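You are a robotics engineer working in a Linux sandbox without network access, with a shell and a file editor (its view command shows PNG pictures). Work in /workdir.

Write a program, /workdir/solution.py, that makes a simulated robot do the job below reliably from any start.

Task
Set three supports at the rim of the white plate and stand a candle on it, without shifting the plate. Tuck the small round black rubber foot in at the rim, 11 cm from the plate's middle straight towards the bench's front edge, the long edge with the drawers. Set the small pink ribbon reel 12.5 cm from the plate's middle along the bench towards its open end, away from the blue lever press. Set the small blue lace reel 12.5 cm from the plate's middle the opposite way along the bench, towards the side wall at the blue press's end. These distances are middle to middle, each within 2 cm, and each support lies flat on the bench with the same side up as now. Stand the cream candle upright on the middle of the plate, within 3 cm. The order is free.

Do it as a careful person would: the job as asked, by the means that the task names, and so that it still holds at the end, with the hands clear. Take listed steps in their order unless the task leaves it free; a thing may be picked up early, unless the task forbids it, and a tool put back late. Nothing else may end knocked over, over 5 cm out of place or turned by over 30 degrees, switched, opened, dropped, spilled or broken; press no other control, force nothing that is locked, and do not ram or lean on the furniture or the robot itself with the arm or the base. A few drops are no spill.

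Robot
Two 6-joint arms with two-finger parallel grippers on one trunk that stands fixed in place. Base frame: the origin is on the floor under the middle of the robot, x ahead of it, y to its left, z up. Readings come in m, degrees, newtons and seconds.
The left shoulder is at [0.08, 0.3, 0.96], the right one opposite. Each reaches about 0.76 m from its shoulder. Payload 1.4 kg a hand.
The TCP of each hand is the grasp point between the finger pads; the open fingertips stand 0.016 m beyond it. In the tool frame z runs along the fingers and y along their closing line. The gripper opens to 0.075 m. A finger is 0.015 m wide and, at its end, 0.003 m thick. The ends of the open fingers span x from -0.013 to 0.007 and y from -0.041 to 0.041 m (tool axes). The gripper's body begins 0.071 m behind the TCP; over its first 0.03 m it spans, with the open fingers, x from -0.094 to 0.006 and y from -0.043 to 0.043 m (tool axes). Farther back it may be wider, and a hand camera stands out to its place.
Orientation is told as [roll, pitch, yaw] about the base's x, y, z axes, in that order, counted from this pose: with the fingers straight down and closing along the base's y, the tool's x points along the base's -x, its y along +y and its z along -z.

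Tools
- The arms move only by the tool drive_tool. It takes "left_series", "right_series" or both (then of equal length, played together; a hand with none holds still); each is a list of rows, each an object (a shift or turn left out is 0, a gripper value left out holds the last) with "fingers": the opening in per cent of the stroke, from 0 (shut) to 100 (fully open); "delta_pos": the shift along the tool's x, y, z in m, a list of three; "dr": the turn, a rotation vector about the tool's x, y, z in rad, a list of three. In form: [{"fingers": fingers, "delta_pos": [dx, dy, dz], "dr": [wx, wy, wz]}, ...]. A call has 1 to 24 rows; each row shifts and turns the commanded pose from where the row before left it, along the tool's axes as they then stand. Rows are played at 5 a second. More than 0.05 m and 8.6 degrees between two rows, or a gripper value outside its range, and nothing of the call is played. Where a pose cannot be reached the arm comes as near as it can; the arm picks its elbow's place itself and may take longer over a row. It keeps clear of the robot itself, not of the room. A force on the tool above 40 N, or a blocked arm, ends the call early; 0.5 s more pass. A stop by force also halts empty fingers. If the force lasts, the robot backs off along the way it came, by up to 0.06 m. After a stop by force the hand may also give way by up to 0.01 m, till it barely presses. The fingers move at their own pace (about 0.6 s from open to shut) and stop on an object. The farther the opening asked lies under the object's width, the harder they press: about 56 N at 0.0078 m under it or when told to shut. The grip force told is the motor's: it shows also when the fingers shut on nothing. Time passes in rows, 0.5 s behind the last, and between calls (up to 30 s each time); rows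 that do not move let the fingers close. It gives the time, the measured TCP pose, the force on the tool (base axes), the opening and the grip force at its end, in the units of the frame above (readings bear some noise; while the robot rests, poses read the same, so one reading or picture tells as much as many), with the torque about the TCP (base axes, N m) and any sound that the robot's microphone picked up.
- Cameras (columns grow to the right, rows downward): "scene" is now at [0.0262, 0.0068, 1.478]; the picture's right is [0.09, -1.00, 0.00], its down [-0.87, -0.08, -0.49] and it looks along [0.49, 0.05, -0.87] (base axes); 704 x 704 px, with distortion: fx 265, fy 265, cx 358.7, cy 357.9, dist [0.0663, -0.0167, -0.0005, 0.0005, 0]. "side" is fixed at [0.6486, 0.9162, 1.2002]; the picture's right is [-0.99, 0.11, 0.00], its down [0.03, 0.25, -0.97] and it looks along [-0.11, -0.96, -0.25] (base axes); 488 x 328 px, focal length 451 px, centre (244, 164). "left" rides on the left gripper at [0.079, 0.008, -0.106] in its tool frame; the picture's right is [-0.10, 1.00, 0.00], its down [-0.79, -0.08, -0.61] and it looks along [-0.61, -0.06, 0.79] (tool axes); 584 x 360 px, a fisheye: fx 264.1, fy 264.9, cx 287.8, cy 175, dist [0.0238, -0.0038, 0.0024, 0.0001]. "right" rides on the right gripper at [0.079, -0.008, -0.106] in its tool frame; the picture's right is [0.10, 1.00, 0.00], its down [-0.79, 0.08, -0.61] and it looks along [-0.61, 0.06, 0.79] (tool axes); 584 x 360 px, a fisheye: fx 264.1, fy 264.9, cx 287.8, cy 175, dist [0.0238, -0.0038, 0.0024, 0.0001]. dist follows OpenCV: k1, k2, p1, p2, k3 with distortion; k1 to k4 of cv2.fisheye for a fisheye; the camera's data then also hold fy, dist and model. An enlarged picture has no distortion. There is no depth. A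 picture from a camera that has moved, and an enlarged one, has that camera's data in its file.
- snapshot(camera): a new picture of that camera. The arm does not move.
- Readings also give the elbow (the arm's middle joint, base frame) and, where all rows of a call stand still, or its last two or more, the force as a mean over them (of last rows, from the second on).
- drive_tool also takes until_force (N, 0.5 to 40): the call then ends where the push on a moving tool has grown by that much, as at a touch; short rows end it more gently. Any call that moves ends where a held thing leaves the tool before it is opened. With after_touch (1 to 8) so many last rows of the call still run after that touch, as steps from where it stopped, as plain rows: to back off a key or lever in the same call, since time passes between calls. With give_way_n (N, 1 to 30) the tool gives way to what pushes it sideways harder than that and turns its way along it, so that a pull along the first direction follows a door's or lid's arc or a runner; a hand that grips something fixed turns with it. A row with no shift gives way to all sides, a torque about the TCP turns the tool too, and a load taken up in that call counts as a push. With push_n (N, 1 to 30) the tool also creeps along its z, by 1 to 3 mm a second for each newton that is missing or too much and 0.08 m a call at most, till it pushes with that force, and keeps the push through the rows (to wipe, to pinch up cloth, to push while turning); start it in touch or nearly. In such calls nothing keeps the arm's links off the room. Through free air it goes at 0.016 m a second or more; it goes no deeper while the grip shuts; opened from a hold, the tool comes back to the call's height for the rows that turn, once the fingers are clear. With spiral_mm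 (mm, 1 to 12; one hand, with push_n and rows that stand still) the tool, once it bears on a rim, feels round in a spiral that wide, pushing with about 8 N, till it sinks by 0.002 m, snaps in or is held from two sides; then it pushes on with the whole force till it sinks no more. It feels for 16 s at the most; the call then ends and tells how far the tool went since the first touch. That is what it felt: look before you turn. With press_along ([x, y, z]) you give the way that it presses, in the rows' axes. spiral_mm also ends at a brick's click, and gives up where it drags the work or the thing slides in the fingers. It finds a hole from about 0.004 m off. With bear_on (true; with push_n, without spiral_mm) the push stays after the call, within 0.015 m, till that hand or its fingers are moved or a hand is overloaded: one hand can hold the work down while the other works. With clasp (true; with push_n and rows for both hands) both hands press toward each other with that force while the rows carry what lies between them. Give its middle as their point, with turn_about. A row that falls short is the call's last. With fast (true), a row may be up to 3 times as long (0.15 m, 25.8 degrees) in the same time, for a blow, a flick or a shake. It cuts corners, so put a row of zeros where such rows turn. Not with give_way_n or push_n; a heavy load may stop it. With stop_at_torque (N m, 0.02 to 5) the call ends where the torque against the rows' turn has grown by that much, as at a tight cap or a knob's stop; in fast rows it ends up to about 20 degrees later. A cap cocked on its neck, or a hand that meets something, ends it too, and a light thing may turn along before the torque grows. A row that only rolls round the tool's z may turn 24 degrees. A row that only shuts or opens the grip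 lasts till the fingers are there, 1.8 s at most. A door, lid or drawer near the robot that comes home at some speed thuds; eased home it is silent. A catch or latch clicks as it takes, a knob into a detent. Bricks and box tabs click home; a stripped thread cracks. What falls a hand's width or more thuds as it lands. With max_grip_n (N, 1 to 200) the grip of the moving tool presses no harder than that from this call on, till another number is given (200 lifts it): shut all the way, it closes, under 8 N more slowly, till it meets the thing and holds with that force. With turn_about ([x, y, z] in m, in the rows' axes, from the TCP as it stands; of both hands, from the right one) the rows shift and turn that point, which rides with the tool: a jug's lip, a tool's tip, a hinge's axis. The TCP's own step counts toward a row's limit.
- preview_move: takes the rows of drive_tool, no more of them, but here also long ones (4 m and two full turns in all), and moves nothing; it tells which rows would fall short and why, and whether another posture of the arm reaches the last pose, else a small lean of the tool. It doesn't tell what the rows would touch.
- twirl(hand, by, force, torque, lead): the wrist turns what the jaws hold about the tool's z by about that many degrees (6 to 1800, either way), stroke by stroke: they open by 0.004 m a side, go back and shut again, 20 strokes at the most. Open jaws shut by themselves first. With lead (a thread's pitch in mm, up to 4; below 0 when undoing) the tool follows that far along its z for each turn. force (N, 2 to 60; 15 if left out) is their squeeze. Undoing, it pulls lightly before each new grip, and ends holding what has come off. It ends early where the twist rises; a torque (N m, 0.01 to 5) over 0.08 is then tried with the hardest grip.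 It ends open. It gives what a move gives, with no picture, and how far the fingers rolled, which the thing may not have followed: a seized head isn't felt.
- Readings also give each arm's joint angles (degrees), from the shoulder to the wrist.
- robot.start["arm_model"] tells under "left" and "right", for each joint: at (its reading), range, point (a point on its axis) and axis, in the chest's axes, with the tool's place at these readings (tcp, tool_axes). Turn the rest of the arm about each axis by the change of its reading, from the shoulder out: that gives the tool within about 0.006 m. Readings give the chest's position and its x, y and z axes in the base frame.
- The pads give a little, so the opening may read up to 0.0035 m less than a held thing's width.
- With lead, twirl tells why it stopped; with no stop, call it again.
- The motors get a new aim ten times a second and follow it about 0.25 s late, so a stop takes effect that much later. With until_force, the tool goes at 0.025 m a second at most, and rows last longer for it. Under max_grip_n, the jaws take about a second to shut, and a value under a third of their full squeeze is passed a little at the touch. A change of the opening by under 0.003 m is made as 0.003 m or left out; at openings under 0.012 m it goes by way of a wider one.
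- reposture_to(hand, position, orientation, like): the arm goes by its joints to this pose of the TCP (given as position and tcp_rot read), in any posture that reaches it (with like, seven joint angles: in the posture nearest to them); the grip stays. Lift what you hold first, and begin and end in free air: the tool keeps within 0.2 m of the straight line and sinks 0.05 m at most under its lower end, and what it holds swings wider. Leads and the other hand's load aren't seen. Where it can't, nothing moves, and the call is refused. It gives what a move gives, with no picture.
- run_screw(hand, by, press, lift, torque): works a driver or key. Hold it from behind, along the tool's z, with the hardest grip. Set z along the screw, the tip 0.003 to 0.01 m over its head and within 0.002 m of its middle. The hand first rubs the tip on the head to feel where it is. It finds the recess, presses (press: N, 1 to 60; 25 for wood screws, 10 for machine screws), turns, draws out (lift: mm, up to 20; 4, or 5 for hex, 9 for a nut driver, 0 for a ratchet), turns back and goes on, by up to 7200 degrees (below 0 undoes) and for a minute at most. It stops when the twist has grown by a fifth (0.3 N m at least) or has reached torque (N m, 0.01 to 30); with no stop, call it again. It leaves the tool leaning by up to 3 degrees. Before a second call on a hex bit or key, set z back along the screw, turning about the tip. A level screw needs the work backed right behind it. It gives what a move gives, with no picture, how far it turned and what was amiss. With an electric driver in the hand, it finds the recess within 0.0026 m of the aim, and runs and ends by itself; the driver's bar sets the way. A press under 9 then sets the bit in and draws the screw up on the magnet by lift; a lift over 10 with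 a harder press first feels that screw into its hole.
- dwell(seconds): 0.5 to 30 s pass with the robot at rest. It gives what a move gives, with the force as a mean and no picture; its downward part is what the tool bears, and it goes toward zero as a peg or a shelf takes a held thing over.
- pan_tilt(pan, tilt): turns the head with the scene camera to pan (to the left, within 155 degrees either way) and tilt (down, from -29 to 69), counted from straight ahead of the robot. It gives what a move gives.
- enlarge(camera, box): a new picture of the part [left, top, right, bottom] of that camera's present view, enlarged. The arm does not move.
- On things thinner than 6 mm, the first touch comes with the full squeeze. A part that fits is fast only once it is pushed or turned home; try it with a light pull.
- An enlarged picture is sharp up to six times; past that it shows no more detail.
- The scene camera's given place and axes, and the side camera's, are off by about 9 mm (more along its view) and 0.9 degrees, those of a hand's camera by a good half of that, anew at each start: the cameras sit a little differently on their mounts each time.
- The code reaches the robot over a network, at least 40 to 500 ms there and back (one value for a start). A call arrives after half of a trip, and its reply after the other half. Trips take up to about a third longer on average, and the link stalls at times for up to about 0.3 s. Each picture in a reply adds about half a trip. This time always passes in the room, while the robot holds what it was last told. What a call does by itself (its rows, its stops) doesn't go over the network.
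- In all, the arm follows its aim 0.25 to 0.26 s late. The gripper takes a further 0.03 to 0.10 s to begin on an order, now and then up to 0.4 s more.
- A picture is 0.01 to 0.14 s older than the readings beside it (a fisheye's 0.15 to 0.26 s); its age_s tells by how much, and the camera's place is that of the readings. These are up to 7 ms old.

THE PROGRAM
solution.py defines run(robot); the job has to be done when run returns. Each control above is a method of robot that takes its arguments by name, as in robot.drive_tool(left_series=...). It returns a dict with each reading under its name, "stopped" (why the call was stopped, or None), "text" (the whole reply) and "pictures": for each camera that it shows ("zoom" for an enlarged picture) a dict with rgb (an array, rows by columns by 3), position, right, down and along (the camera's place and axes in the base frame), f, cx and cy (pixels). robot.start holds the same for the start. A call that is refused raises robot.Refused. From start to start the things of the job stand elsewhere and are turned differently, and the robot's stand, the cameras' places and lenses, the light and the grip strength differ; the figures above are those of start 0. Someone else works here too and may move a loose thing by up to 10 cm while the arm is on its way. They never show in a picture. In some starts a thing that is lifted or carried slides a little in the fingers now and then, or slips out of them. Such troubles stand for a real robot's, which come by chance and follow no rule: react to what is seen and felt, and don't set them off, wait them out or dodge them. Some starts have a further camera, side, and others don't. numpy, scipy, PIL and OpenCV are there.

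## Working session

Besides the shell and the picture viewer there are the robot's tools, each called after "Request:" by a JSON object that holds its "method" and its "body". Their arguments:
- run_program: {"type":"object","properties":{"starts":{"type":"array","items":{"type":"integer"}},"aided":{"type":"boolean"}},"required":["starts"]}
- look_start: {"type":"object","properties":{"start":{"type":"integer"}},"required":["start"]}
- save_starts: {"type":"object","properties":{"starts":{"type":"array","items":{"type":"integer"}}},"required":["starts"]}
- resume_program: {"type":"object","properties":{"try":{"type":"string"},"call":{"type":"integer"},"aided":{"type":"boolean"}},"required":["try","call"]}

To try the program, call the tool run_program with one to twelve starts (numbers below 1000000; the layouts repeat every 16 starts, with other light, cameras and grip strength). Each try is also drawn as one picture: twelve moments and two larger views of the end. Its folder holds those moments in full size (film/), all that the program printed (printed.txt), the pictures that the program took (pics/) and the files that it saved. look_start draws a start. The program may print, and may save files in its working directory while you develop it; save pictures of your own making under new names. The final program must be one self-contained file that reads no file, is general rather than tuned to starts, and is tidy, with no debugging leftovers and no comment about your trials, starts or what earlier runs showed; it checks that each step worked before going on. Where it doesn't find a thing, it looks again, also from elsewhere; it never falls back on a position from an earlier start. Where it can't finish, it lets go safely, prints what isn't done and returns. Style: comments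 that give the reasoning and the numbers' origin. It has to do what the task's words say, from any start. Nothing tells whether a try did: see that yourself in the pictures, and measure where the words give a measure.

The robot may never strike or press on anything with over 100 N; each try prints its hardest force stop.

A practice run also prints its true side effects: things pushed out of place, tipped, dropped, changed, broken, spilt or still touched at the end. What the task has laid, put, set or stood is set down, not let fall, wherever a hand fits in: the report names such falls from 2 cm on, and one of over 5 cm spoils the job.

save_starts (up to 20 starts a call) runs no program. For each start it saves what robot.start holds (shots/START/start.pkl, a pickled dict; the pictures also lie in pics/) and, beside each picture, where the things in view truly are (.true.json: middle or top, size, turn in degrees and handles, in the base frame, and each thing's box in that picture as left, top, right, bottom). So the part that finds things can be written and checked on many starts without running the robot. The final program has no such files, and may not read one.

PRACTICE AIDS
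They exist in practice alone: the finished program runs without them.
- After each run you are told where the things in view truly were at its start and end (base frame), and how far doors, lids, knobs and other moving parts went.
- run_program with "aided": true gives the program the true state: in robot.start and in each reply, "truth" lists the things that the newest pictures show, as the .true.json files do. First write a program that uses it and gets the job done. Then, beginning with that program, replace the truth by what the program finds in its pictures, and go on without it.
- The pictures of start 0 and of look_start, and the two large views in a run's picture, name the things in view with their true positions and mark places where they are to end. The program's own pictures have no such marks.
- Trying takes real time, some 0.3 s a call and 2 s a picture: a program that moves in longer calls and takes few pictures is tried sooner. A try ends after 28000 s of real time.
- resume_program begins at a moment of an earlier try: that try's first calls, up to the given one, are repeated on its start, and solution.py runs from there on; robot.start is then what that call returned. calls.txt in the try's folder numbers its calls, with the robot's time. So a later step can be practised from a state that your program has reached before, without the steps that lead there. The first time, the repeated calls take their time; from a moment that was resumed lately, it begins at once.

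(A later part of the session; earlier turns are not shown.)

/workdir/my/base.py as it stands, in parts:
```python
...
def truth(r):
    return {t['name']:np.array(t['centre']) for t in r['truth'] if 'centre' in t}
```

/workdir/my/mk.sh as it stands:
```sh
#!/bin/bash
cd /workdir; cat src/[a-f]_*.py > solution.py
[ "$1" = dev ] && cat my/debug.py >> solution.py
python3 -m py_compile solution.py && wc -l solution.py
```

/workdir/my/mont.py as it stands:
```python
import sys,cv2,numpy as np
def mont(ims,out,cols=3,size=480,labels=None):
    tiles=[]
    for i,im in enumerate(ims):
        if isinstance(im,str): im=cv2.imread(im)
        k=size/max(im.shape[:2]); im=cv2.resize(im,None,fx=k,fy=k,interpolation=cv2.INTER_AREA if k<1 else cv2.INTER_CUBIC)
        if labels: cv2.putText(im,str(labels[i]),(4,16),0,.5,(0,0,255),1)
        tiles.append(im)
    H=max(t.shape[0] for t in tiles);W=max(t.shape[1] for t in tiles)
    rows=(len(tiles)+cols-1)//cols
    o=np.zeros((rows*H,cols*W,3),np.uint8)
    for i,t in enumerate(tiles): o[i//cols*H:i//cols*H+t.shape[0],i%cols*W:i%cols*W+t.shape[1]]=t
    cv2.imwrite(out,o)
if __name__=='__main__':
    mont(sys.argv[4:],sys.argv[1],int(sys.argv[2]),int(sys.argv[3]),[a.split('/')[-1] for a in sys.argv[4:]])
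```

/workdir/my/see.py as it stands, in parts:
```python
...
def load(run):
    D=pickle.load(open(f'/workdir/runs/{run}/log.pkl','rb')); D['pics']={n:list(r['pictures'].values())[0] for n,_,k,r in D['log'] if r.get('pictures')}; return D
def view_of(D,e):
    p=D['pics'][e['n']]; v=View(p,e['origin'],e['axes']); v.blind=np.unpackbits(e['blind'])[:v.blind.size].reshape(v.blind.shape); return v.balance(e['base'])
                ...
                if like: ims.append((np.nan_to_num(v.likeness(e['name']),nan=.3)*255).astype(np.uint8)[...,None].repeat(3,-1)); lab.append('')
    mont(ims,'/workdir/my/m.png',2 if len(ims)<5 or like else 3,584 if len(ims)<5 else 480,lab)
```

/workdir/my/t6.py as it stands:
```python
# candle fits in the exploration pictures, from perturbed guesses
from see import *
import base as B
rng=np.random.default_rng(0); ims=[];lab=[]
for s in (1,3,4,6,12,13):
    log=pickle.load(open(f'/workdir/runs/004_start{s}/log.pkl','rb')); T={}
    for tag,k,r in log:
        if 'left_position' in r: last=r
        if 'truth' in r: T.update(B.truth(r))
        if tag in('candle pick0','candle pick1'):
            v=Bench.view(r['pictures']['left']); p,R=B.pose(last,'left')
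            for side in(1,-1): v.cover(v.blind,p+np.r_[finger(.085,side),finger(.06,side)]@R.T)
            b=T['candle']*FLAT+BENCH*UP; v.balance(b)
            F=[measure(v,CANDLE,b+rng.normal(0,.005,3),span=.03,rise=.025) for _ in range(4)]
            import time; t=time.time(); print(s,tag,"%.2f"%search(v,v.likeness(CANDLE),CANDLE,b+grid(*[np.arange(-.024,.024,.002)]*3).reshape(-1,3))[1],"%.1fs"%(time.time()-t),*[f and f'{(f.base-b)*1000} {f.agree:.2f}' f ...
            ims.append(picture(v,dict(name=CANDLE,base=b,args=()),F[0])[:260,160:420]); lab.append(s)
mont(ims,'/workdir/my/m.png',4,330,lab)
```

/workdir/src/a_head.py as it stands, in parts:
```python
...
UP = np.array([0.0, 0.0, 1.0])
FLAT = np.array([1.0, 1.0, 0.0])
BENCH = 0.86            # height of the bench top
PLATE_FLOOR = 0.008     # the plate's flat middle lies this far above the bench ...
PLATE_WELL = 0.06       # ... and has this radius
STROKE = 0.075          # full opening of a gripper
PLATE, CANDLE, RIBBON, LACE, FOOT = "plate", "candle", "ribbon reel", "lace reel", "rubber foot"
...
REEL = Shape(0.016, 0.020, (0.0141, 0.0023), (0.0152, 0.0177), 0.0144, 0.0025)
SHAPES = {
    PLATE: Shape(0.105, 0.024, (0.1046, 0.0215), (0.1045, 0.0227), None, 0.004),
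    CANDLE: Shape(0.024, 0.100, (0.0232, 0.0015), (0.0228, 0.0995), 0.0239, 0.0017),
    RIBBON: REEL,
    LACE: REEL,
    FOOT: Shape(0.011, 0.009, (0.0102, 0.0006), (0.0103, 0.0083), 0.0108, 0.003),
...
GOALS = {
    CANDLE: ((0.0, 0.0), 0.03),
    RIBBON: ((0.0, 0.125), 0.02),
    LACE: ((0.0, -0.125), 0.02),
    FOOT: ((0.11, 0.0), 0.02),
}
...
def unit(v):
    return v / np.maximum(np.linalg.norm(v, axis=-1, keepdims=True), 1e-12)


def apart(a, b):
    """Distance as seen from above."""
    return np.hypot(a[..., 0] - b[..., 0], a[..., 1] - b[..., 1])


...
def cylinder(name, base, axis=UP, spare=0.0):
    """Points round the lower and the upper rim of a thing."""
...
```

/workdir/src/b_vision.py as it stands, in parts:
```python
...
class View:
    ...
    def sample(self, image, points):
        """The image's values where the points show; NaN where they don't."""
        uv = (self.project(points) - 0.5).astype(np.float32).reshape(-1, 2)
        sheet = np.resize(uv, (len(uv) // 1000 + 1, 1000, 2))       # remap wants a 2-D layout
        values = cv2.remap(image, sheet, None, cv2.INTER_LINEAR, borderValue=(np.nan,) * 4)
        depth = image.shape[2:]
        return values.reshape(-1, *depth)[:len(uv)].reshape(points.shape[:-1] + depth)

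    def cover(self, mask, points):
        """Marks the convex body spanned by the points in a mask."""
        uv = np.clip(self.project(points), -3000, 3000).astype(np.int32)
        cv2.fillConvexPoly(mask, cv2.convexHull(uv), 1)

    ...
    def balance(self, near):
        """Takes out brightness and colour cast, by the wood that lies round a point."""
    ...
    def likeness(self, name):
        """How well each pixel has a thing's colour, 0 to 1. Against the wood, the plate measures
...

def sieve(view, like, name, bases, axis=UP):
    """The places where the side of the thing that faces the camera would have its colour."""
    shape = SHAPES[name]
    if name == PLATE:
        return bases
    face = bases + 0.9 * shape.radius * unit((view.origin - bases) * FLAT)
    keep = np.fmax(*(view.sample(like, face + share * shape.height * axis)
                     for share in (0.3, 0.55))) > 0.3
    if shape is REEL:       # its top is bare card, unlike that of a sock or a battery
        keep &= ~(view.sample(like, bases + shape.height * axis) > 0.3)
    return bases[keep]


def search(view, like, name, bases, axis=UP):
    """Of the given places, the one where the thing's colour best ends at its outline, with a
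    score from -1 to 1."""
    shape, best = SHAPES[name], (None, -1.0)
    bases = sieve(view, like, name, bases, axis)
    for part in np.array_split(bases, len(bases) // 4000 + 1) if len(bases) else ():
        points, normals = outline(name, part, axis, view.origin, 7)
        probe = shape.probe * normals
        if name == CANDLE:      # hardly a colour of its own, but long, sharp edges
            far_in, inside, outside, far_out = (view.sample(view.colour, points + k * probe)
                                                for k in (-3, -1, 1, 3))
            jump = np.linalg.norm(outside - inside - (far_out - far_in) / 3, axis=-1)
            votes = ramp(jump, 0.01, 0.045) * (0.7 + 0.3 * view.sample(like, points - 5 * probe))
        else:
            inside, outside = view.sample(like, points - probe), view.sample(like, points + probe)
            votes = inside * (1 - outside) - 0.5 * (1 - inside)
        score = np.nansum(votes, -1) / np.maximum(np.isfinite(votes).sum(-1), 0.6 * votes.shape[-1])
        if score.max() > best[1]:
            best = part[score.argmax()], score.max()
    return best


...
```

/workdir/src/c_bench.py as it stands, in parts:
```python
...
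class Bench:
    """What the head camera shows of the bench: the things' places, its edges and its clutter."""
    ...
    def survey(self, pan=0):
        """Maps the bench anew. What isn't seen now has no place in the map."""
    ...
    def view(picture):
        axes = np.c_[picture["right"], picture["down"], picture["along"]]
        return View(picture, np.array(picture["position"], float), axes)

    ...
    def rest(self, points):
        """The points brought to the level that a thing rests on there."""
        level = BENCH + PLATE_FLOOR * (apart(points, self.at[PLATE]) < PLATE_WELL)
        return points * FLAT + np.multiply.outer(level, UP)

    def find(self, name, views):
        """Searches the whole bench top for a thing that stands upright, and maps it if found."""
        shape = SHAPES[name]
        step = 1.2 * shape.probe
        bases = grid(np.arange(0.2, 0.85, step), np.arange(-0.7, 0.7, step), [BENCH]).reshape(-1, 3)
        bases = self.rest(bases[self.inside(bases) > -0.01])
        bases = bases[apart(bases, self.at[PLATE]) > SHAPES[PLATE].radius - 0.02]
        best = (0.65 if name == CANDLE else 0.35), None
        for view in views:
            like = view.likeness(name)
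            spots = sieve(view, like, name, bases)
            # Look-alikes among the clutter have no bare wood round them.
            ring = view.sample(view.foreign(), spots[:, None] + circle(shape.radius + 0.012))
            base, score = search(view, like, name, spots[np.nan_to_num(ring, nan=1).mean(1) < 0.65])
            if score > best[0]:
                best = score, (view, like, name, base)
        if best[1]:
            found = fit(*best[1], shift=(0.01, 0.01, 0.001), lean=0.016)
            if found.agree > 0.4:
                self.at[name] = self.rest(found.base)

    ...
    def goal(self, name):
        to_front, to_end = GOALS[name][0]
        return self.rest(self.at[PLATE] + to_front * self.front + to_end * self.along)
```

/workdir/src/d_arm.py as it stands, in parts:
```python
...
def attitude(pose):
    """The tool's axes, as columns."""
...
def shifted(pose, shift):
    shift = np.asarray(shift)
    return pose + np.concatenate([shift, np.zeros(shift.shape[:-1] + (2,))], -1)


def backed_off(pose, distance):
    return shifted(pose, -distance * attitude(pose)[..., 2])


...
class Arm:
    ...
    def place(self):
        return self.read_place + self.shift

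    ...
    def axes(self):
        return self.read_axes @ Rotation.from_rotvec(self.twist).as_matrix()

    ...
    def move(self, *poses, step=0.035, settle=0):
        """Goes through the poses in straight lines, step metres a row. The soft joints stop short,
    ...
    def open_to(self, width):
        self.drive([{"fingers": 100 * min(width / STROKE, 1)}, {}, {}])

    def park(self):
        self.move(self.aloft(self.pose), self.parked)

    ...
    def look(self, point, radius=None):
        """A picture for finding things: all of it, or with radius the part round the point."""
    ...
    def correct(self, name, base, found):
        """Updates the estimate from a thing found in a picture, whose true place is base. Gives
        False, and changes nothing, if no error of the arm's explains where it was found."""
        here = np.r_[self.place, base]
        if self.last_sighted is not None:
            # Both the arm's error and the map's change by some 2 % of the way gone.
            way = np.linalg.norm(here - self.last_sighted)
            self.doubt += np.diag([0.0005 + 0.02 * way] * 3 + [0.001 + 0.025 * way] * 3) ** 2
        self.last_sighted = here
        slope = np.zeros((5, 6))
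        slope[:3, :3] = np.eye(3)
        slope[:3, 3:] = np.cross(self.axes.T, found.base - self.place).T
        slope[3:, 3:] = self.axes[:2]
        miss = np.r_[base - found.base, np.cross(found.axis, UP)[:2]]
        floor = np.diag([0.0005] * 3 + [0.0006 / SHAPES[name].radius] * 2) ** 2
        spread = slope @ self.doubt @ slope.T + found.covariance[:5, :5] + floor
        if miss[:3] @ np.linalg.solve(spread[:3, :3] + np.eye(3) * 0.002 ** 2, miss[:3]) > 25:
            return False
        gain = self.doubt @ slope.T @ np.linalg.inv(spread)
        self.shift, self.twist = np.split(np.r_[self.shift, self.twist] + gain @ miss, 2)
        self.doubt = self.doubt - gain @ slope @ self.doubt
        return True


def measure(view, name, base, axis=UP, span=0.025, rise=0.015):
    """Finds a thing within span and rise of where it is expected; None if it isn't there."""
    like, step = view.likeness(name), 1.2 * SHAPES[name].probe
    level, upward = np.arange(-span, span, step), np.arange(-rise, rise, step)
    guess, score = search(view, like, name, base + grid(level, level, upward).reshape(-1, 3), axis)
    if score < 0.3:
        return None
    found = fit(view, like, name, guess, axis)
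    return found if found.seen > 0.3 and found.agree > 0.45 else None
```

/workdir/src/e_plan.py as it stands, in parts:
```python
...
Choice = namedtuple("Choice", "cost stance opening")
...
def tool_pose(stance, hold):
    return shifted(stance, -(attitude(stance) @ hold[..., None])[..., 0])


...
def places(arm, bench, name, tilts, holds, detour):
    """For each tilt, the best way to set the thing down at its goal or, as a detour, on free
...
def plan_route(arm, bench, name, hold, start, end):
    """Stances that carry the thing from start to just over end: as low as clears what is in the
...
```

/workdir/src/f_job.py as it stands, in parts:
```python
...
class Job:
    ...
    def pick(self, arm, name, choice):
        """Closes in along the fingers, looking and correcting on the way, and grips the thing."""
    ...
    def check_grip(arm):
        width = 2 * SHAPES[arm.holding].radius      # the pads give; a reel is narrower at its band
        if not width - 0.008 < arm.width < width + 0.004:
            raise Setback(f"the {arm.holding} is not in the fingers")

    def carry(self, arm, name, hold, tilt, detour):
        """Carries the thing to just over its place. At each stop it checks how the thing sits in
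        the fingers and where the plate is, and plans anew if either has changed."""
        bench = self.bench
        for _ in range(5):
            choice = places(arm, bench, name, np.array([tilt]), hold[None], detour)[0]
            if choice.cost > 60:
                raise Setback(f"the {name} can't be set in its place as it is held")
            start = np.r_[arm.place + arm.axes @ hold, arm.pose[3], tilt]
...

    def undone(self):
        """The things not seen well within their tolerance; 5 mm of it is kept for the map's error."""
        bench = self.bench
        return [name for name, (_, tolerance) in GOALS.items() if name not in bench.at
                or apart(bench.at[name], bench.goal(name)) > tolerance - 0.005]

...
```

```bash
cd /workdir; cat > my/lg.sh <<'E'
#!/bin/bash
# lg.sh run [from [to]] : compact log
awk -v a=${2:-0} -v b=${3:-99999} '$1>=a && $1<=b' /workdir/runs/$1/log.txt | sed -e 's/ aim \[[^]]*\]//' -e 's/ sd \[[^]]*\]//' -e 's/  */ /g' -e 's/\[ /[/g' -e 's/\.\]/]/g' -e 's/\. / /g' | cut -c1-200
E
chmod +x my/lg.sh; my/lg.sh 006_start1 55 | grep -v ' mv ' | head -70
```

```text
 56.2 #36 see candle OK score 0.89 seen 1.00 agree 1.00 d [3.9 12.8 7.9] lean [-0.1 -2 ]
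 56.2 cor candle True miss [-3.9 -12.8 -7.9] [-2 0.1] shift [-15.1 10.4 -10.7] twist [-1.3 3.2 -3.9]
 61.0 #40 see candle OK score 0.90 seen 1.00 agree 0.99 d [0.3 2.2 0.3] lean [-0.6 -0.6]
 61.0 cor candle True miss [-0.3 -2.2 -0.3] [-0.6 0.6] shift [-15.2 8.4 -11 ] twist [-1.6 3.1 -4.5]
 65.6 #44 see candle OK score 0.89 seen 1.00 agree 0.99 d [0.2 -0.6 -0.6] lean [-0.3 -0.5]
 65.6 cor candle True miss [-0.2 0.6 0.6] [-0.5 0.3] shift [-15.2 9 -10.5] twist [-1.5 3.2 -4.5]
 70.5 ROUTE hold [54.4 0 45.1] end [0 0 0] [-29 53] h 0.040 len 0.28/0.28 5
 73.4 #49 see candle OK score 0.97 seen 0.66 agree 1.00 d [0 0.8 -0.2] lean [0.3 -0.6]
 73.4 #49 see plate OK score 1.00 seen 0.95 agree 1.00 d [11.1 0.1 -3.3] lean [-0.8 -0.5]
 73.4 cor plate True miss [-11.1 -0.1 3.3] [-0.5 0.8] shift [-21.4 10.3 -8.4] twist [-0.7 3.8 -4.5]
 76.9 #52 see candle OK score 0.95 seen 0.59 agree 0.86 d [-15.4 4.2 10.8] lean [-2.3 1.2]
 76.9 #52 see plate OK score 1.00 seen 1.00 agree 1.00 d [-3.3 -2.7 1.6] lean [0.1 0.2]
 76.9 cor plate True miss [3.3 2.7 -1.6] [0.2 -0.1] shift [-16.6 13 -9.5] twist [-0.4 3.7 -4.1]
 76.9 ROUTE hold [55.5 2 26 ] end [0 0 0] [-29 53] h 0.040 len 0.22/0.22 5
 79.8 #55 see candle OK score 0.93 seen 0.59 agree 0.93 d [0.6 0.1 -0.2] lean [-3.1 1.4]
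 79.8 #55 see plate OK score 1.00 seen 1.00 agree 1.00 d [-0 0.1 -0.3] lean [0 0.1]
 79.8 cor plate True miss [0 -0.1 0.3] [0.1 -0 ] shift [-16.6 12.9 -9.2] twist [-0.4 3.7 -4 ]
 83.0 #58 see candle OK score 0.84 seen 0.62 agree 0.82 d [0.7 -1.8 0.3] lean [-4.8 5.2]
 83.0 #58 see plate OK score 1.00 seen 0.81 agree 1.00 d [-0.6 -1.2 0.6] lean [-0 0.1]
 83.0 cor plate True miss [0.6 1.2 -0.6] [0.1 0 ] shift [-15.5 13.7 -9.7] twist [-0.3 3.7 -3.9]
 85.3 #60 see candle OK score 0.83 seen 0.61 agree 0.85 d [-0.4 -1.3 0.1] lean [-4.2 7.3]
 85.3 #60 see plate OK score 1.00 seen 0.66 agree 1.00 d [-0.8 0.3 1.6] lean [-0 0.1]
 85.3 cor plate True miss [0.8 -0.3 -1.6] [0.1 0 ] shift [-14.8 13.9 -10.8] twist [-0.2 3.8 -3.9]
 88.7 #63 see candle OK score 0.84 seen 0.64 agree 0.94 d [5.6 -0.3 -7 ] lean [1 -1.5]
 88.7 #63 see plate OK score 0.83 seen 0.50 agree 1.00 d [-0.3 -1.1 0.4] lean [-0.3 0.6]
 88.7 cor plate True miss [0.3 1.1 -0.4] [0.6 0.3] shift [-14.3 14.6 -11.2] twist [-0.2 3.9 -3.7]
 88.7 ROUTE hold [56.6 1.4 35.6] end [0 0 0] [-29 53] h 0.040 len 0.05/0.05 3
 91.5 #66 see candle OK score 0.84 seen 0.66 agree 1.00 d [7.1 -4.8 -4.2] lean [-0.8 -0.2]
 91.5 #66 see plate OK score 0.77 seen 0.40 agree 1.00 d [-0.2 0.7 -0.1] lean [-0.4 0.8]
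 91.5 cor plate True miss [0.2 -0.7 0.1] [0.8 0.4] shift [-14.2 14.3 -11.3] twist [-0.3 4 -3.6]
 91.5 ROUTE hold [54.8 0.1 44.9] end [0 0 0] [-29 53] h 0.040 len 0.05/0.05 3
 93.2 #68 see candle OK score 0.84 seen 0.66 agree 0.95 d [-0.2 0 0 ] lean [-1 -0]
 93.2 #68 see plate OK score 0.77 seen 0.39 agree 1.00 d [-0.3 0.8 0.1] lean [-0.4 0.7]
 93.2 cor plate True miss [0.3 -0.8 -0.1] [0.7 0.4] shift [-14.1 14 -11.5] twist [-0.3 4 -3.6]
 96.3 #71 see candle OK score 0.85 seen 0.61 agree 0.85 d [-11.7 7.5 11.5] lean [-3.8 5.6]
 96.3 #71 see plate OK score 0.60 seen 0.35 agree 1.00 d [-0.7 0.8 -0.8] lean [-0.1 0.7]
 96.3 cor plate True miss [0.7 -0.8 0.8] [0.7 0.1] shift [-14 13.8 -11 ] twist [-0.3 4.1 -3.5]
 96.3 ROUTE hold [54 1.3 26.9] end [0 0 0] [-29 53] h 0.040 len 0.03/0.03 3
 99.1 #74 see candle OK score 0.83 seen 0.66 agree 0.95 d [12.2 -7.9 -11.6] lean [0.4 -0.4]
 99.1 #74 see plate OK score 0.77 seen 0.42 agree 1.00 d [0.2 0.2 -0.1] lean [-0.1 0.6]
 99.1 cor plate True miss [-0.2 -0.2 0.1] [0.6 0.1] shift [-14.1 13.7 -11 ] twist [-0.4 4.1 -3.5]
 99.1 CLEAR
 109.2 #82 SURVEY [599 -4] ang 0.0 cand [-154 -502] e[-151.2 -526.2] ribb [-99 275] e[4.3 3.9] lace [-103 -79] e[0.8 -0.6] rubb [39 -250] e[0.2 -0.3]
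 109.2 PLAN candle 0.5 right ('pick 0.3', array([-12., 53]), 0.075) 0.1s
 118.8 #87 see candle OK score 0.92 seen 1.00 agree 0.81 d [44.2 -37.9 5.2] lean [2.1 1.1]
 118.8 cor candle True miss [-44.2 37.9 -5.2] [1.1 -2.1] shift [-58.8 47.4 -5.8] twist [-2 -2.3 2.8]
 123.3 #90 see candle OK score 0.82 seen 1.00 agree 0.77 d [-0.3 4.3 5.3] lean [3.5 5.3]
 123.3 cor candle True miss [0.3 -4.3 -5.3] [5.3 -3.5] shift [-62 40.7 -12.2] twist [-3.7 -4 3.2]
 127.9 #94 see candle OK score 0.77 seen 0.98 agree 0.90 d [2.5 12.4 6.9] lean [0.6 -7.7]
 127.9 cor candle False miss [-2.5 -12.4 -6.9] [-7.7 -0.6] shift [-62 40.7 -12.2] twist [-3.7 -4 3.2]
 127.9 CLEAR
 135.9 #102 SURVEY [599 -4] ang 0.0 cand [-140 -478] e[-136.5 -501.6] ribb [-99 275] e[4.3 3.8] lace [-103 -79] e[0.7 -0.5] rubb [39 -250] e[0.2 -0.2]
 135.9 PLAN candle 12.5 right ('pick 10.8', array([-16., 71]), 0.075) 0.1s
 147.6 #108 see candle OK score 0.86 seen 0.57 agree 0.79 d [-39.6 5 -21.6] lean [2.4 0.2]
 147.6 cor candle False miss [39.6 -5 21.6] [0.2 -2.4] shift [-62 40.7 -12.2] twist [-3.7 -4 3.2]
 147.6 CLEAR
 156.1 #116 SURVEY [599 -4] ang 0.0 cand [-139 -478] e[-136 -502.1] ribb [-99 275] e[4.4 3.8] lace [-103 -79] e[0.7 -0.6] rubb [39 -250] e[0.2 -0.2]
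 156.1 PLAN candle 15.3 right ('pick 14.5', array([-80., 62]), 0.059) 0.1s
 169.1 #123 see candle OK score 0.87 seen 0.81 agree 0.89 d [-13.6 17.4 0.4] lean [-3.9 -3.2]
 169.1 cor candle True miss [13.6 -17.4 -0.4] [-3.2 3.9] shift [-50.2 28 -12.2] twist [-4.6 -4.3 2.3]
 173.5 #127 see candle OK score 0.76 seen 0.78 agree 0.75 d [-9 8.3 -2.7] lean [1.1 3.2]
 173.5 cor candle True miss [9 -8.3 2.7] [3.2 -1.1] shift [-42.4 20.7 -9.5] twist [-3.9 -3.6 3.1]
 178.1 #131 see candle OK score 0.89 seen 0.67 agree 0.95 d [-0.6 9.8 -1 ] lean [-1.2 0.9]
 178.1 cor candle True miss [0.6 -9.8 1 ] [0.9 1.2] shift [-41.8 12.6 -8.8] twist [-4 -3.2 2.9]
 185.8 CLEAR
 193.5 #143 SURVEY [599 -4] ang 0.0 cand [-131 -484] e[-128 -507.7] ribb [-99 275] e[4.4 3.8] lace [-103 -79] e[0.8 -0.5] rubb [39 -250] e[0.2 -0.2]
 193.5 PLAN candle 0.8 right ('pick 0.2', array([-9., 59]), 0.075) 0.1s
 205.1 #149 see candle OK score 0.87 seen 0.70 agree 0.81 d [-55.6 -2.3 -0.8] lean [6.2 -0.7]
 205.1 cor candle False miss [55.6 2.3 0.8] [-0.7 -6.2] shift [-41.8 12.6 -8.8] twist [-4 -3.2 2.9]
 205.1 CLEAR
```

View /workdir/runs/006_start1/film.png

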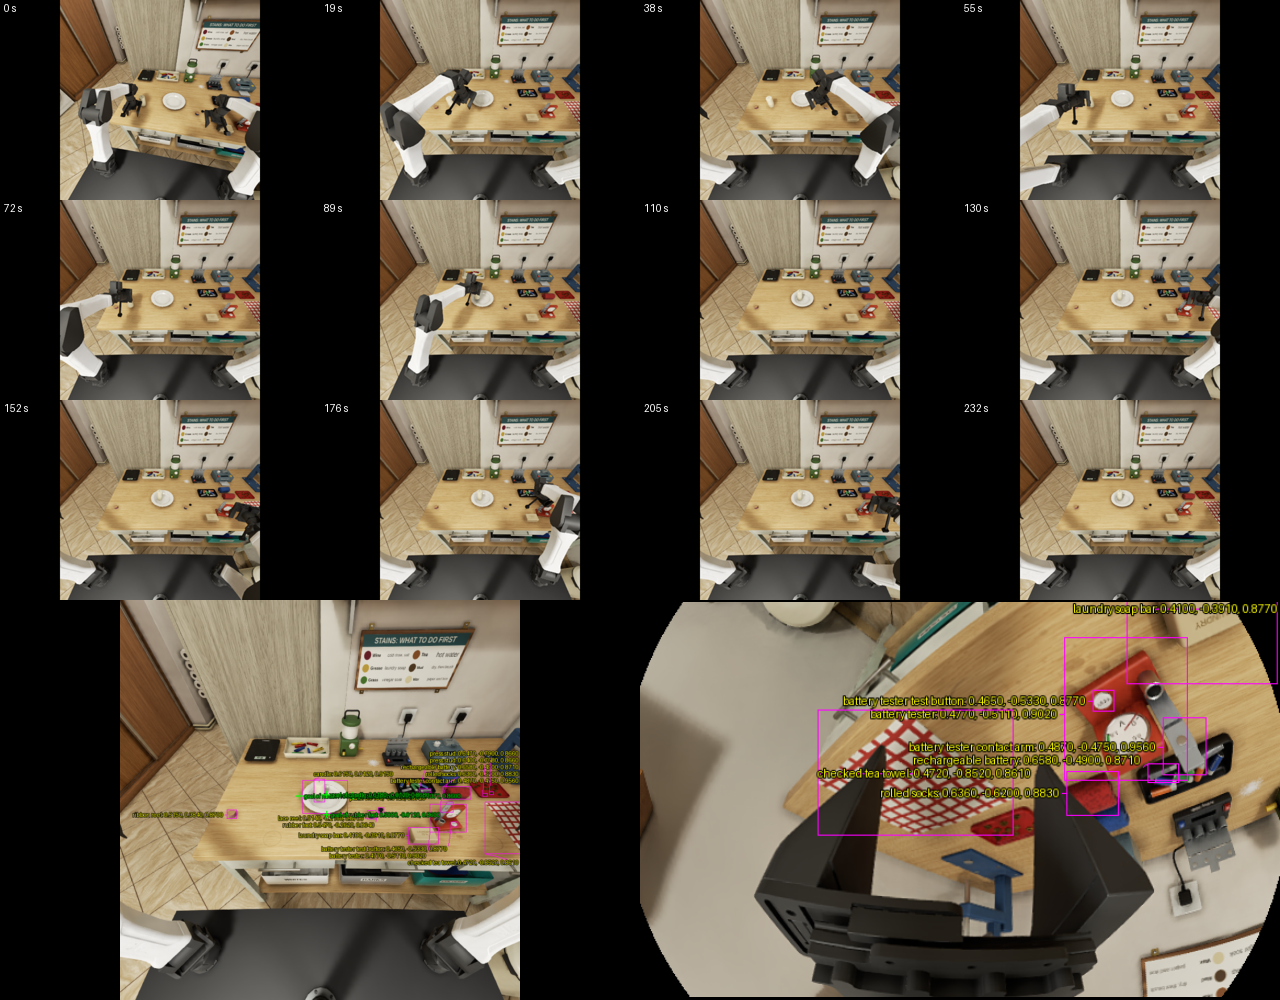

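```bash
cd /workdir; python3 my/see.py 006_start1 44 49:c 52:c 60:c 71:c 87 >/dev/null; python3 - <<'E'
import sys; sys.path.insert(0,'my')
from see import *
D=load('006_start1'); a=cv2.imread('my/m.png')
z=D['pics'][80]; print([ (n,D['pics'][n]['rgb'].shape) for n in D['pics'] if 77<n<84])
v=Bench.view(z).balance(np.array([.55,0,.86]))
g=lambda x,k:np.clip(np.nan_to_num(128+x*k),0,255).astype(np.uint8)[...,None].repeat(3,-1)
c=np.s_[130:450,190:510]
b=np.hstack([cv2.resize(i[c],(480,480)) for i in (z['rgb'][...,::-1],g(v.blue-.25,500),g(v.light-.2,400))])
cv2.imwrite('my/m.png',np.vstack([a,b]))
E
```

```text
[(79, (704, 704, 3)), (80, (704, 704, 3)), (81, (704, 704, 3)), (82, (704, 704, 3))]
```

View /workdir/my/m.png

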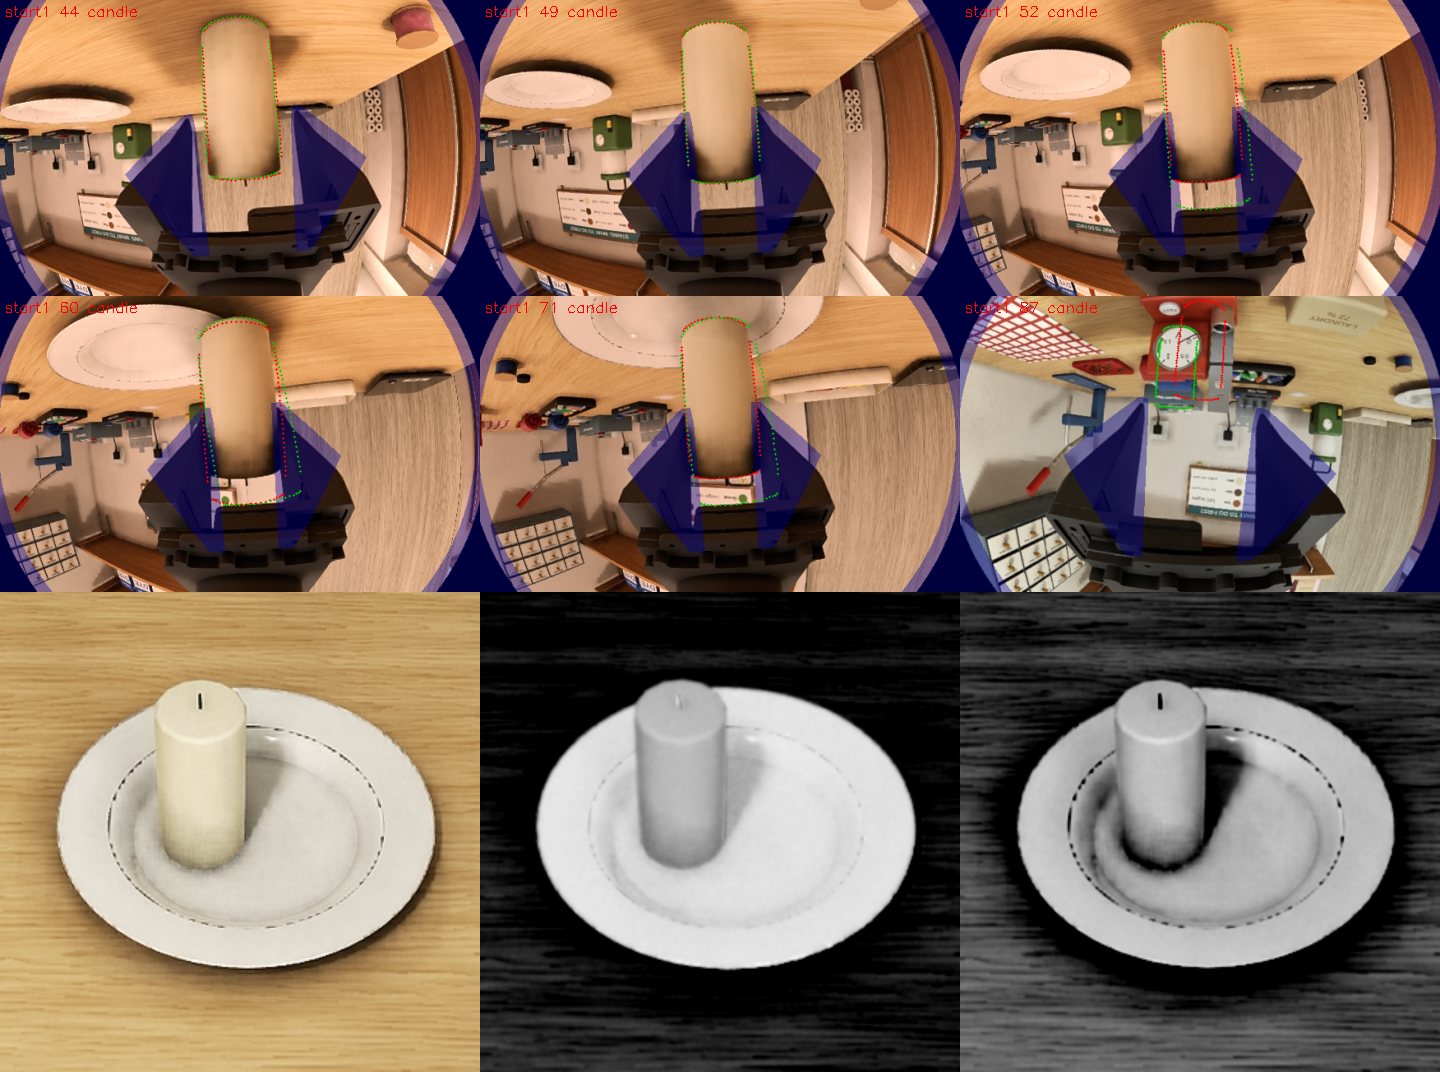

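```bash
cd /workdir; python3 - <<'E'
s=open('src/b_vision.py').read()
old=s[s.index('def sieve('):s.index('def search(')]
new='''def sieve(view, like, name, bases, axis=UP):
    """The places where the thing's body would look as it should."""
    shape = SHAPES[name]
    if name == PLATE:
        return bases
    face = bases + 0.9 * shape.radius * unit((view.origin - bases) * FLAT)
    bases = bases[np.fmax(*(view.sample(like, face + share * shape.height * axis)
                            for share in (0.3, 0.55))) > 0.3]
    if shape is REEL:       # its top is bare card, unlike that of a sock or a battery
        return bases[~(view.sample(like, bases + shape.height * axis) > 0.3)]
    if name == CANDLE:      # it is smooth all the way up, and hardly redder than the wood
        toward = unit(np.cross(np.cross(axis, view.origin - bases), axis))
        levels = np.arange(0.025, 0.094, 0.004)[:, None] * axis
        for aside in (-0.6, 0, 0.6):
            face = bases + shape.radius * unit(toward + aside * np.cross(axis, toward))
            colour = view.sample(view.colour, face[:, None] + levels)
            rough = np.linalg.norm(np.diff(colour, 2, axis=1), axis=-1) > 0.06
            keep = ~rough.any(1) & ~(np.abs(colour[..., 1]) > 0.25).any(1)
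            bases, toward = bases[keep], toward[keep]
    return bases


'''
s=s.replace(old,new)
open('src/b_vision.py','w').write(s)
s=open('src/a_head.py').read()
s=s.replace('PLATE_FLOOR = 0.008','PLATE_FLOOR = 0.005').replace('PLATE_WELL = 0.06 ','PLATE_WELL = 0.055')
open('src/a_head.py','w').write(s)
s=open('src/c_bench.py').read()
s=s.replace('''        bases = bases[apart(bases, self.at[PLATE]) > SHAPES[PLATE].radius - 0.02]
''','')
s=s.replace('''            base, score = search(view, like, name, spots[np.nan_to_num(ring, nan=1).mean(1) < 0.65])
''','''            bare = np.nan_to_num(ring, nan=1).mean(1) < 0.65
            on_plate = apart(spots, self.at[PLATE]) < PLATE_WELL
            base, score = search(view, like, name, spots[bare | on_plate])
''')
open('src/c_bench.py','w').write(s)
s=open('src/d_arm.py').read()
s=s.replace("    return found if found.seen > 0.3 and found.agree > 0.45 else None","    sound = found.seen > 0.3 and found.agree > 0.45\n    return found if sound and len(sieve(view, like, name, found.base[None], found.axis)) else None")
s=s.replace("miss[:3]) > 25:","miss[:3]) > 16:")
open('src/d_arm.py','w').write(s)
E
cat >> my/see.py <<'E'
E
cat > my/sv.py <<'E'
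# re-runs the logged surveys with the present code
from see import *
import base as B
class Fake:
    def __init__(s,rs): s.rs=rs
    def pan_tilt(s,**k): pass
    def snapshot(s,**k): return s.rs.pop(0)
    enlarge=snapshot
_s=search;_f=fit;REC={}
def search(v,l,n,*a,**k):
    r=_s(v,l,n,*a,**k); REC.setdefault(n,[]).append(r[1]); return r
def fit(v,l,n,*a,**k):
    r=_f(v,l,n,*a,**k); REC[n+'f']=r.agree; return r
import see; see.search=search; see.fit=fit
def surveys(run):
    D=load(run); L=D['log']
    for i,(n,name,k,r) in enumerate(L):
        if name=='snapshot' and k['camera']=='scene':
            REC.clear(); rs=[x[3] for x in L[i:i+4]]; T={}
            for r in rs: T.update(B.truth(r) if 'truth' in r else {})
            b=Bench(Fake(list(rs)))
            try: b.survey()
            except Setback as e: print(run,n,e); continue
            yield n,b,T
if __name__=='__main__':
  for run in sys.argv[1:]:
    for n,b,T in surveys(run):
        print(run[4:],n,*[f"{m[:4]} {max(REC[m]):.2f}/{REC.get(m+'f',0):.2f} "+('--' if m not in b.at else str(((b.at[m]-b.at[PLATE]-(T[m]-T[PLATE]))[:2]*1000).round()) if m in T else str(((b.at[m]-b.goal(m))[:2]*1000).round())) for m in GOALS],sep=' | ')
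E
python3 my/see.py 006_start1 36 40 44 49:c 52:c 55:c 58:c 60:c 63:c 66:c 71:c 87 90 108 123 | sed 's/np.float64//g;s/array//g'; cd my; python3 t6.py | cut -c1-130; python3 sv.py 006_start1
```

```text
006_start1 36 candle (([ 3.9, 12.8,  7.9]), ([-0.1, -2. ]), (1.0), (1.0))
006_start1 40 candle None
006_start1 44 candle (([ 0.2, -0.6, -0.6]), ([-0.3, -0.5]), (1.0), (0.99))
006_start1 49 candle None
006_start1 52 candle None
006_start1 55 candle None
006_start1 58 candle None
006_start1 60 candle None
006_start1 63 candle None
006_start1 66 candle None
006_start1 71 candle None
006_start1 87 candle None
006_start1 90 candle None
006_start1 108 candle None
006_start1 123 candle None
1 candle pick0 0.94 0.1s [ 8.8  8.3 -2.1] 1.00 [ 8.8  8.3 -2.1] 1.00 [ 8.8  8.3 -2.1] 1.00 [ 8.8  8.3 -2.1] 1.00
1 candle pick1 0.90 0.0s [14.8  5.6  7.9] 0.97 [14.8  5.6  7.9] 0.98 [14.8  5.6  7.9] 0.97 [14.8  5.6  7.9] 0.98
3 candle pick0 0.89 0.1s [-2.1 13.6 11.7] 0.90 [-2.2 13.6 11.7] 0.90 [-2.2 13.6 11.7] 0.90 [-2.2 13.6 11.7] 0.90
3 candle pick1 0.73 0.1s None [-4.8 12.2 10.5] 0.87 [-4.4 12.3 10.6] 0.87 [-3.4 12.6 11. ] 0.88
4 candle pick0 0.94 0.1s None None None [ 8.4  5.6 10.9] 0.98
4 candle pick1 0.82 0.0s None None None None
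6 candle pick0 0.95 0.1s [ 4.7  2.2 -5.8] 1.00 [ 4.7  2.2 -5.8] 1.00 [ 4.7  2.2 -5.8] 1.00 [ 4.7  2.2 -5.8] 1.00
6 candle pick1 0.92 0.0s None None [ 3.1  0.3 -6.2] 1.00 None
12 candle pick0 0.97 0.1s [-7.3 -7.2  6.5] 1.00 [-7.4 -7.2  6.5] 1.00 [-7.2 -7.2  6.5] 1.00 [-7.2 -7.2  6.6] 0.99
12 candle pick1 0.89 0.1s None None None None
13 candle pick0 0.88 0.1s [6.7 0.5 2.4] 0.99 [6.6 0.4 2.5] 0.99 [6.6 0.4 2.5] 0.99 [6.7 0.4 2.5] 0.99
13 candle pick1 0.79 0.1s [ 7.7 -1.   3.4] 1.00 [ 7.6 -1.   3.4] 1.00 [ 7.6 -1.   3.4] 1.00 [ 7.6 -1.   3.4] 1.00
start1 | 6 | cand 1.00/1.00 [3. 2.] | ribb 0.55/0.98 [4. 4.] | lace 0.49/1.00 [ 1. -1.] | rubb 1.00/1.00 [ 0. -0.]
start1 | 79 | cand 1.00/1.00 [1. 0.] | ribb 0.54/0.98 [4. 4.] | lace 0.50/1.00 [ 1. -1.] | rubb 1.00/1.00 [ 0. -0.]
start1 | 99 | cand 1.00/1.00 [1. 0.] | ribb 0.54/0.97 [4. 4.] | lace 0.48/1.00 [ 1. -1.] | rubb 1.00/1.00 [ 0. -0.]
start1 | 113 | cand 1.00/1.00 [1. 0.] | ribb 0.54/0.98 [4. 4.] | lace 0.47/1.00 [ 1. -1.] | rubb 1.00/1.00 [ 0. -0.]
start1 | 140 | cand 1.00/1.00 [1. 0.] | ribb 0.54/0.98 [4. 4.] | lace 0.49/1.00 [ 1. -1.] | rubb 1.00/1.00 [ 0. -0.]
start1 | 154 | cand 1.00/1.00 [1. 0.] | ribb 0.54/0.97 [4. 4.] | lace 0.50/1.00 [ 1. -1.] | rubb 1.00/1.00 [ 0. -0.]
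```

```bash
cd /workdir/my; cat > t7.py <<'E'
from see import *
D=load('006_start1')
for e in D['seen']:
    if e['name']=='candle' and e['n'] in(40,49,66,87,108):
        v=view_of(D,e); b,a=e['fit'][:2]
        toward = unit(np.cross(np.cross(a, v.origin - b), a)); levels = np.arange(0.025, 0.094, 0.004)[:, None] * a
        for aside in(-.6,0,.6):
            c=v.sample(v.colour,b+.024*unit(toward+aside*np.cross(a,toward))+levels)
            print(e['n'],aside,np.nan_to_num(np.linalg.norm(np.diff(c,2,axis=0),axis=-1)*100,nan=-1).astype(int),'red %.2f'%np.nanmax(abs(c[:,1])))
        print('face',v.sample(v.likeness(CANDLE),b+.0216*toward+np.array([.1,.2,.3,.55])[:,None]*.1*a),v.sample(v.blue,b+.0216*toward+np.array([.1,.2,.3,.55])[:,None]*.1*a)*100)
E
python3 t7.py
```

```text
40 -0.6 [0 0 1 1 3 0 0 0 0 0 1 1 0 0 4 3] red 0.07
40 0 [3 2 1 1 2 0 1 1 1 1 1 1 2 1 3 1] red 0.14
40 0.6 [2 2 1 3 1 0 0 0 1 1 3 1 3 1 8 8] red 0.18
face [1. 1. 1. 1.] [18.8 21.5 24.4 28.2]
49 -0.6 [0 1 0 0 1 0 2 0 0 0 1 3 0 1 1 3] red 0.08
49 0 [0 0 0 0 0 0 0 0 0 0 2 0 2 1 1 1] red 0.12
49 0.6 [ 1  0  2  0  0  0  1  2  2  0  3  3 11  7 19  4] red 0.13
face [1. 1. 1. 1.] [25.9 25.3 26.6 27.3]
66 -0.6 [1 1 0 0 0 0 1 0 2 1 0 1 4 3 6 0] red 0.02
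66 0 [1 0 0 0 0 0 0 1 1 0 1 0 1 2 2 1] red 0.08
66 0.6 [1 1 1 0 1 2 0 2 3 2 1 4 1 7 5 4] red 0.11
face [0.9 1.  1.  1. ] [15.9 18.  18.6 19.1]
87 -0.6 [10 13  2 17 21 86 36 75 20 68 16 64 11 49 45  6] red 0.43
87 0 [58  1  2  1  0  1 38 40 36 49 53 27 72 44 15 63] red 0.43
87 0.6 [ 7  4 19 31 15 31 67 33 63 14 67 17 67 39 18 48] red 0.44
face [1. 1. 1. 1.] [48.8 49.7 50.8 49.5]
108 -0.6 [ -1  -1  -1  -1  -1 120  20  28   1   6  11  51  10  21  47  80] red 0.40
108 0 [ -1  -1  -1  -1  -1  -1  14  38  21   2   1   0   1  74  31 160] red 0.44
108 0.6 [-1 -1 -1 -1 -1 -1 36 18  1  0  4  6 60 32 98 64] red 0.42
face [nan nan nan  1.] [ nan  nan  nan 34.3]
```

```bash
cd /workdir; python3 - <<'E'
s=open('src/b_vision.py').read()
old=s[s.index("        levels = np.arange(0.025, 0.094"):s.index("            bases, toward = bases[keep]")]
new='''        for aside, top in ((0, 0.091), (-0.6, 0.07), (0.6, 0.07)):      # fingers shade its sides
            face = bases + shape.radius * unit(toward + aside * np.cross(axis, toward))
            line = face[:, None] + np.arange(0.026, top, 0.004)[:, None] * axis
            colour = view.sample(view.colour, line)
            rough = np.linalg.norm(np.diff(colour, 2, axis=1), axis=-1) > 0.08
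            keep = ~rough.any(1) & ~(np.abs(colour[..., 1]) > 0.3).any(1)
'''
s=s.replace(old,new)
open('src/b_vision.py','w').write(s)
E
python3 my/see.py 006_start1 36 40 44 49:c 52:c 55:c 58:c 60:c 63:c 66:c 71:c 87 90 108 123 | sed 's/np.float64//g;s/array//g'; cd my; python3 t6.py | cut -c1-130
```

```text
006_start1 36 candle (([ 3.9, 12.8,  7.9]), ([-0.1, -2. ]), (1.0), (1.0))
006_start1 40 candle (([0.3, 2.2, 0.3]), ([-0.6, -0.6]), (1.0), (0.99))
006_start1 44 candle (([ 0.2, -0.6, -0.6]), ([-0.3, -0.5]), (1.0), (0.99))
006_start1 49 candle (([ 0. ,  0.8, -0.2]), ([ 0.3, -0.6]), (0.66), (1.0))
006_start1 52 candle (([-0.5, -0.8,  0.2]), ([-0.3, -0.6]), (0.67), (0.98))
006_start1 55 candle (([ 14.6,  -4.7, -11. ]), ([ 0. , -0.8]), (0.66), (0.98))
006_start1 58 candle (([ 13.7,  -5.7, -10.8]), ([-0.2, -0.6]), (0.66), (1.0))
006_start1 60 candle (([ 12.8,  -5.1, -11. ]), ([-0.8, -0.2]), (0.66), (1.0))
006_start1 63 candle (([ 5.6, -0.3, -7. ]), ([ 1. , -1.5]), (0.64), (0.94))
006_start1 66 candle (([ 7.1, -4.8, -4.2]), ([-0.8, -0.2]), (0.66), (1.0))
006_start1 71 candle (([ 0.3, -0. ,  0.3]), ([-1.4,  0.8]), (0.67), (1.0))
006_start1 87 candle None
006_start1 90 candle None
006_start1 108 candle None
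006_start1 123 candle None
1 candle pick0 0.94 0.1s [ 8.8  8.3 -2.1] 1.00 [ 8.8  8.3 -2.1] 1.00 [ 8.8  8.3 -2.1] 1.00 [ 8.8  8.3 -2.1] 1.00
1 candle pick1 0.90 0.1s [14.8  5.6  7.9] 0.97 [14.8  5.6  7.9] 0.98 [14.8  5.6  7.9] 0.97 [14.8  5.6  7.9] 0.98
3 candle pick0 0.90 0.1s [-2.1 13.6 11.7] 0.90 [-2.2 13.6 11.7] 0.90 [-2.2 13.6 11.7] 0.90 [-2.2 13.6 11.7] 0.90
3 candle pick1 0.77 0.1s [-20.7   9.5   7.3] 0.80 [-4.8 12.2 10.5] 0.87 [-4.4 12.3 10.6] 0.87 [-3.4 12.6 11. ] 0.88
4 candle pick0 0.94 0.1s [ 1.6  6.6 15.5] 0.96 [ 1.7  6.6 15.5] 0.96 [ 1.4  6.6 15.6] 0.96 [ 8.4  5.6 10.9] 0.98
4 candle pick1 0.83 0.1s [7.2 5.2 9.7] 0.99 [7.1 5.2 9.7] 0.99 [7.2 5.2 9.7] 0.99 [7.2 5.2 9.7] 0.99
6 candle pick0 0.95 0.1s [ 4.7  2.2 -5.8] 1.00 [ 4.7  2.2 -5.8] 1.00 [ 4.7  2.2 -5.8] 1.00 [ 4.7  2.2 -5.8] 1.00
6 candle pick1 0.96 0.1s [ 3.8 -0.2 -4.2] 0.94 [ 4.   0.3 -5.6] 0.99 [ 3.1  0.3 -6.2] 1.00 [ 4.1  0.3 -5.6] 0.99
12 candle pick0 0.97 0.1s [-7.3 -7.2  6.5] 1.00 [-7.5 -7.2  6.5] 1.00 [-7.2 -7.2  6.5] 1.00 [-7.3 -7.2  6.5] 1.00
12 candle pick1 0.89 0.1s [-8.2 -7.   5.2] 0.98 [-8.1 -7.   5.2] 0.99 [-8.2 -7.   5.2] 0.99 [-8.2 -7.   5.2] 0.98
13 candle pick0 0.88 0.1s [6.7 0.5 2.4] 0.99 [6.6 0.4 2.5] 0.99 [6.6 0.4 2.5] 0.99 [6.7 0.4 2.5] 0.99
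13 candle pick1 0.79 0.1s [ 7.7 -1.   3.4] 1.00 [ 7.6 -1.   3.4] 1.00 [ 7.6 -1.   3.4] 1.00 [ 7.6 -1.   3.4] 1.00
```

```bash
cd /workdir; python3 - <<'E'
s=open('src/f_job.py').read()
a=s.index('    def carry(self'); b=s.index('    def undone(self')
s=s[:a]+'''    def inspect(self, arm, name, hold, tilt):
        """One picture shows how the thing sits in the fingers and, often, the plate. Gives the
        hold, and the tilt that brings the thing upright."""
        base = arm.place + arm.axes @ hold
        view = arm.look(base)
        upright = attitude(np.array([0, 0, 0, 0, tilt]))[2]
        found = measure(view, name, base, arm.axes @ upright, span=0.012)
        if found and abs((found.base - arm.place) @ arm.axes[:, 1]) < 0.004:    # between the pads
            hold, axis = (found.base - arm.place) @ arm.axes, found.axis @ arm.axes
            seen = np.degrees(np.arctan2(-axis[0], -axis[2]))
            if abs(seen - tilt) > (5 if name == CANDLE else 15):    # less rights itself
                tilt = seen
        view.cover(view.blind, cylinder(name, arm.place + arm.axes @ hold, spare=0.003))
        plate = self.bench.at[PLATE]
        found = measure(view.balance(base), PLATE, plate)
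        if found:
            arm.correct(PLATE, plate, found)
        return hold, tilt

    def carry(self, arm, name, hold, tilt, detour):
        """Carries the thing to just over its place, planning anew if it slides on the way."""
        for _ in range(6):
            planned = hold, tilt
            choice = places(arm, self.bench, name, np.array([tilt]), hold[None], detour)[0]
            if choice.cost > 60 and not detour:
                detour = True
                continue
            start = np.r_[arm.place + arm.axes @ hold, arm.pose[3], tilt]
            if choice.cost > 60:
                break
            for stance in plan_route(arm, self.bench, name, hold, start, choice.stance):
                arm.move(tool_pose(stance, hold), step=0.015, settle=1)
                self.check_grip(arm)
                hold, tilt = self.inspect(arm, name, hold, tilt)
                if np.linalg.norm(hold - planned[0]) > 0.006 or tilt != planned[1]:
                    break
            else:
                return choice, hold
        here = self.bench.rest(arm.place + arm.axes @ hold)     # no way on: put it down here
        return Choice(0, np.r_[here, arm.pose[3], tilt], arm.width + 0.012), hold

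    def set_down(self, arm, choice, hold):
        """Lowers the thing till it stands, lets go and backs away along the fingers."""
        pose = tool_pose(choice.stance, hold)
        arm.move(shifted(pose, 0.008 * UP), step=0.008, settle=2)
        heights = [arm.place[2]]
        for _ in range(12):     # the soft arm follows small steps well, till the thing touches
            arm.move(np.r_[pose[:2], arm.place[2] - 0.002, pose[3:]])
            heights.append(arm.place[2])
            stalled = len(heights) > 2 and heights[-3] - heights[-1] < 0.0015
            if stalled and heights[-1] < pose[2] + 0.004:
                break
        arm.move(shifted(arm.pose, 0.002 * UP))
        arm.open_to(choice.opening)
        arm.holding = None
        arm.move(backed_off(shifted(pose, 0.003 * UP), 0.03), step=0.01)
        arm.move(backed_off(pose, 0.08), step=0.02)

    def transfer(self, plan):
        hold, tilt = self.pick(plan.arm, plan.name, plan.pick)
        choice, hold = self.carry(plan.arm, plan.name, hold, tilt, plan.detour)
        self.set_down(plan.arm, choice, hold)
        plan.arm.park()

    def get_clear(self):
        for arm in self.arms:
            if apart(arm.place, arm.parked) > 0.05:
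                arm.open_to(max(arm.width + 0.01, 0.04))
                arm.holding = None
                arm.move(backed_off(arm.pose, 0.06), step=0.015)
                arm.park()

'''+s[b:]
open('src/f_job.py','w').write(s)
E
my/mk.sh dev
```

```text
1076 solution.py
```

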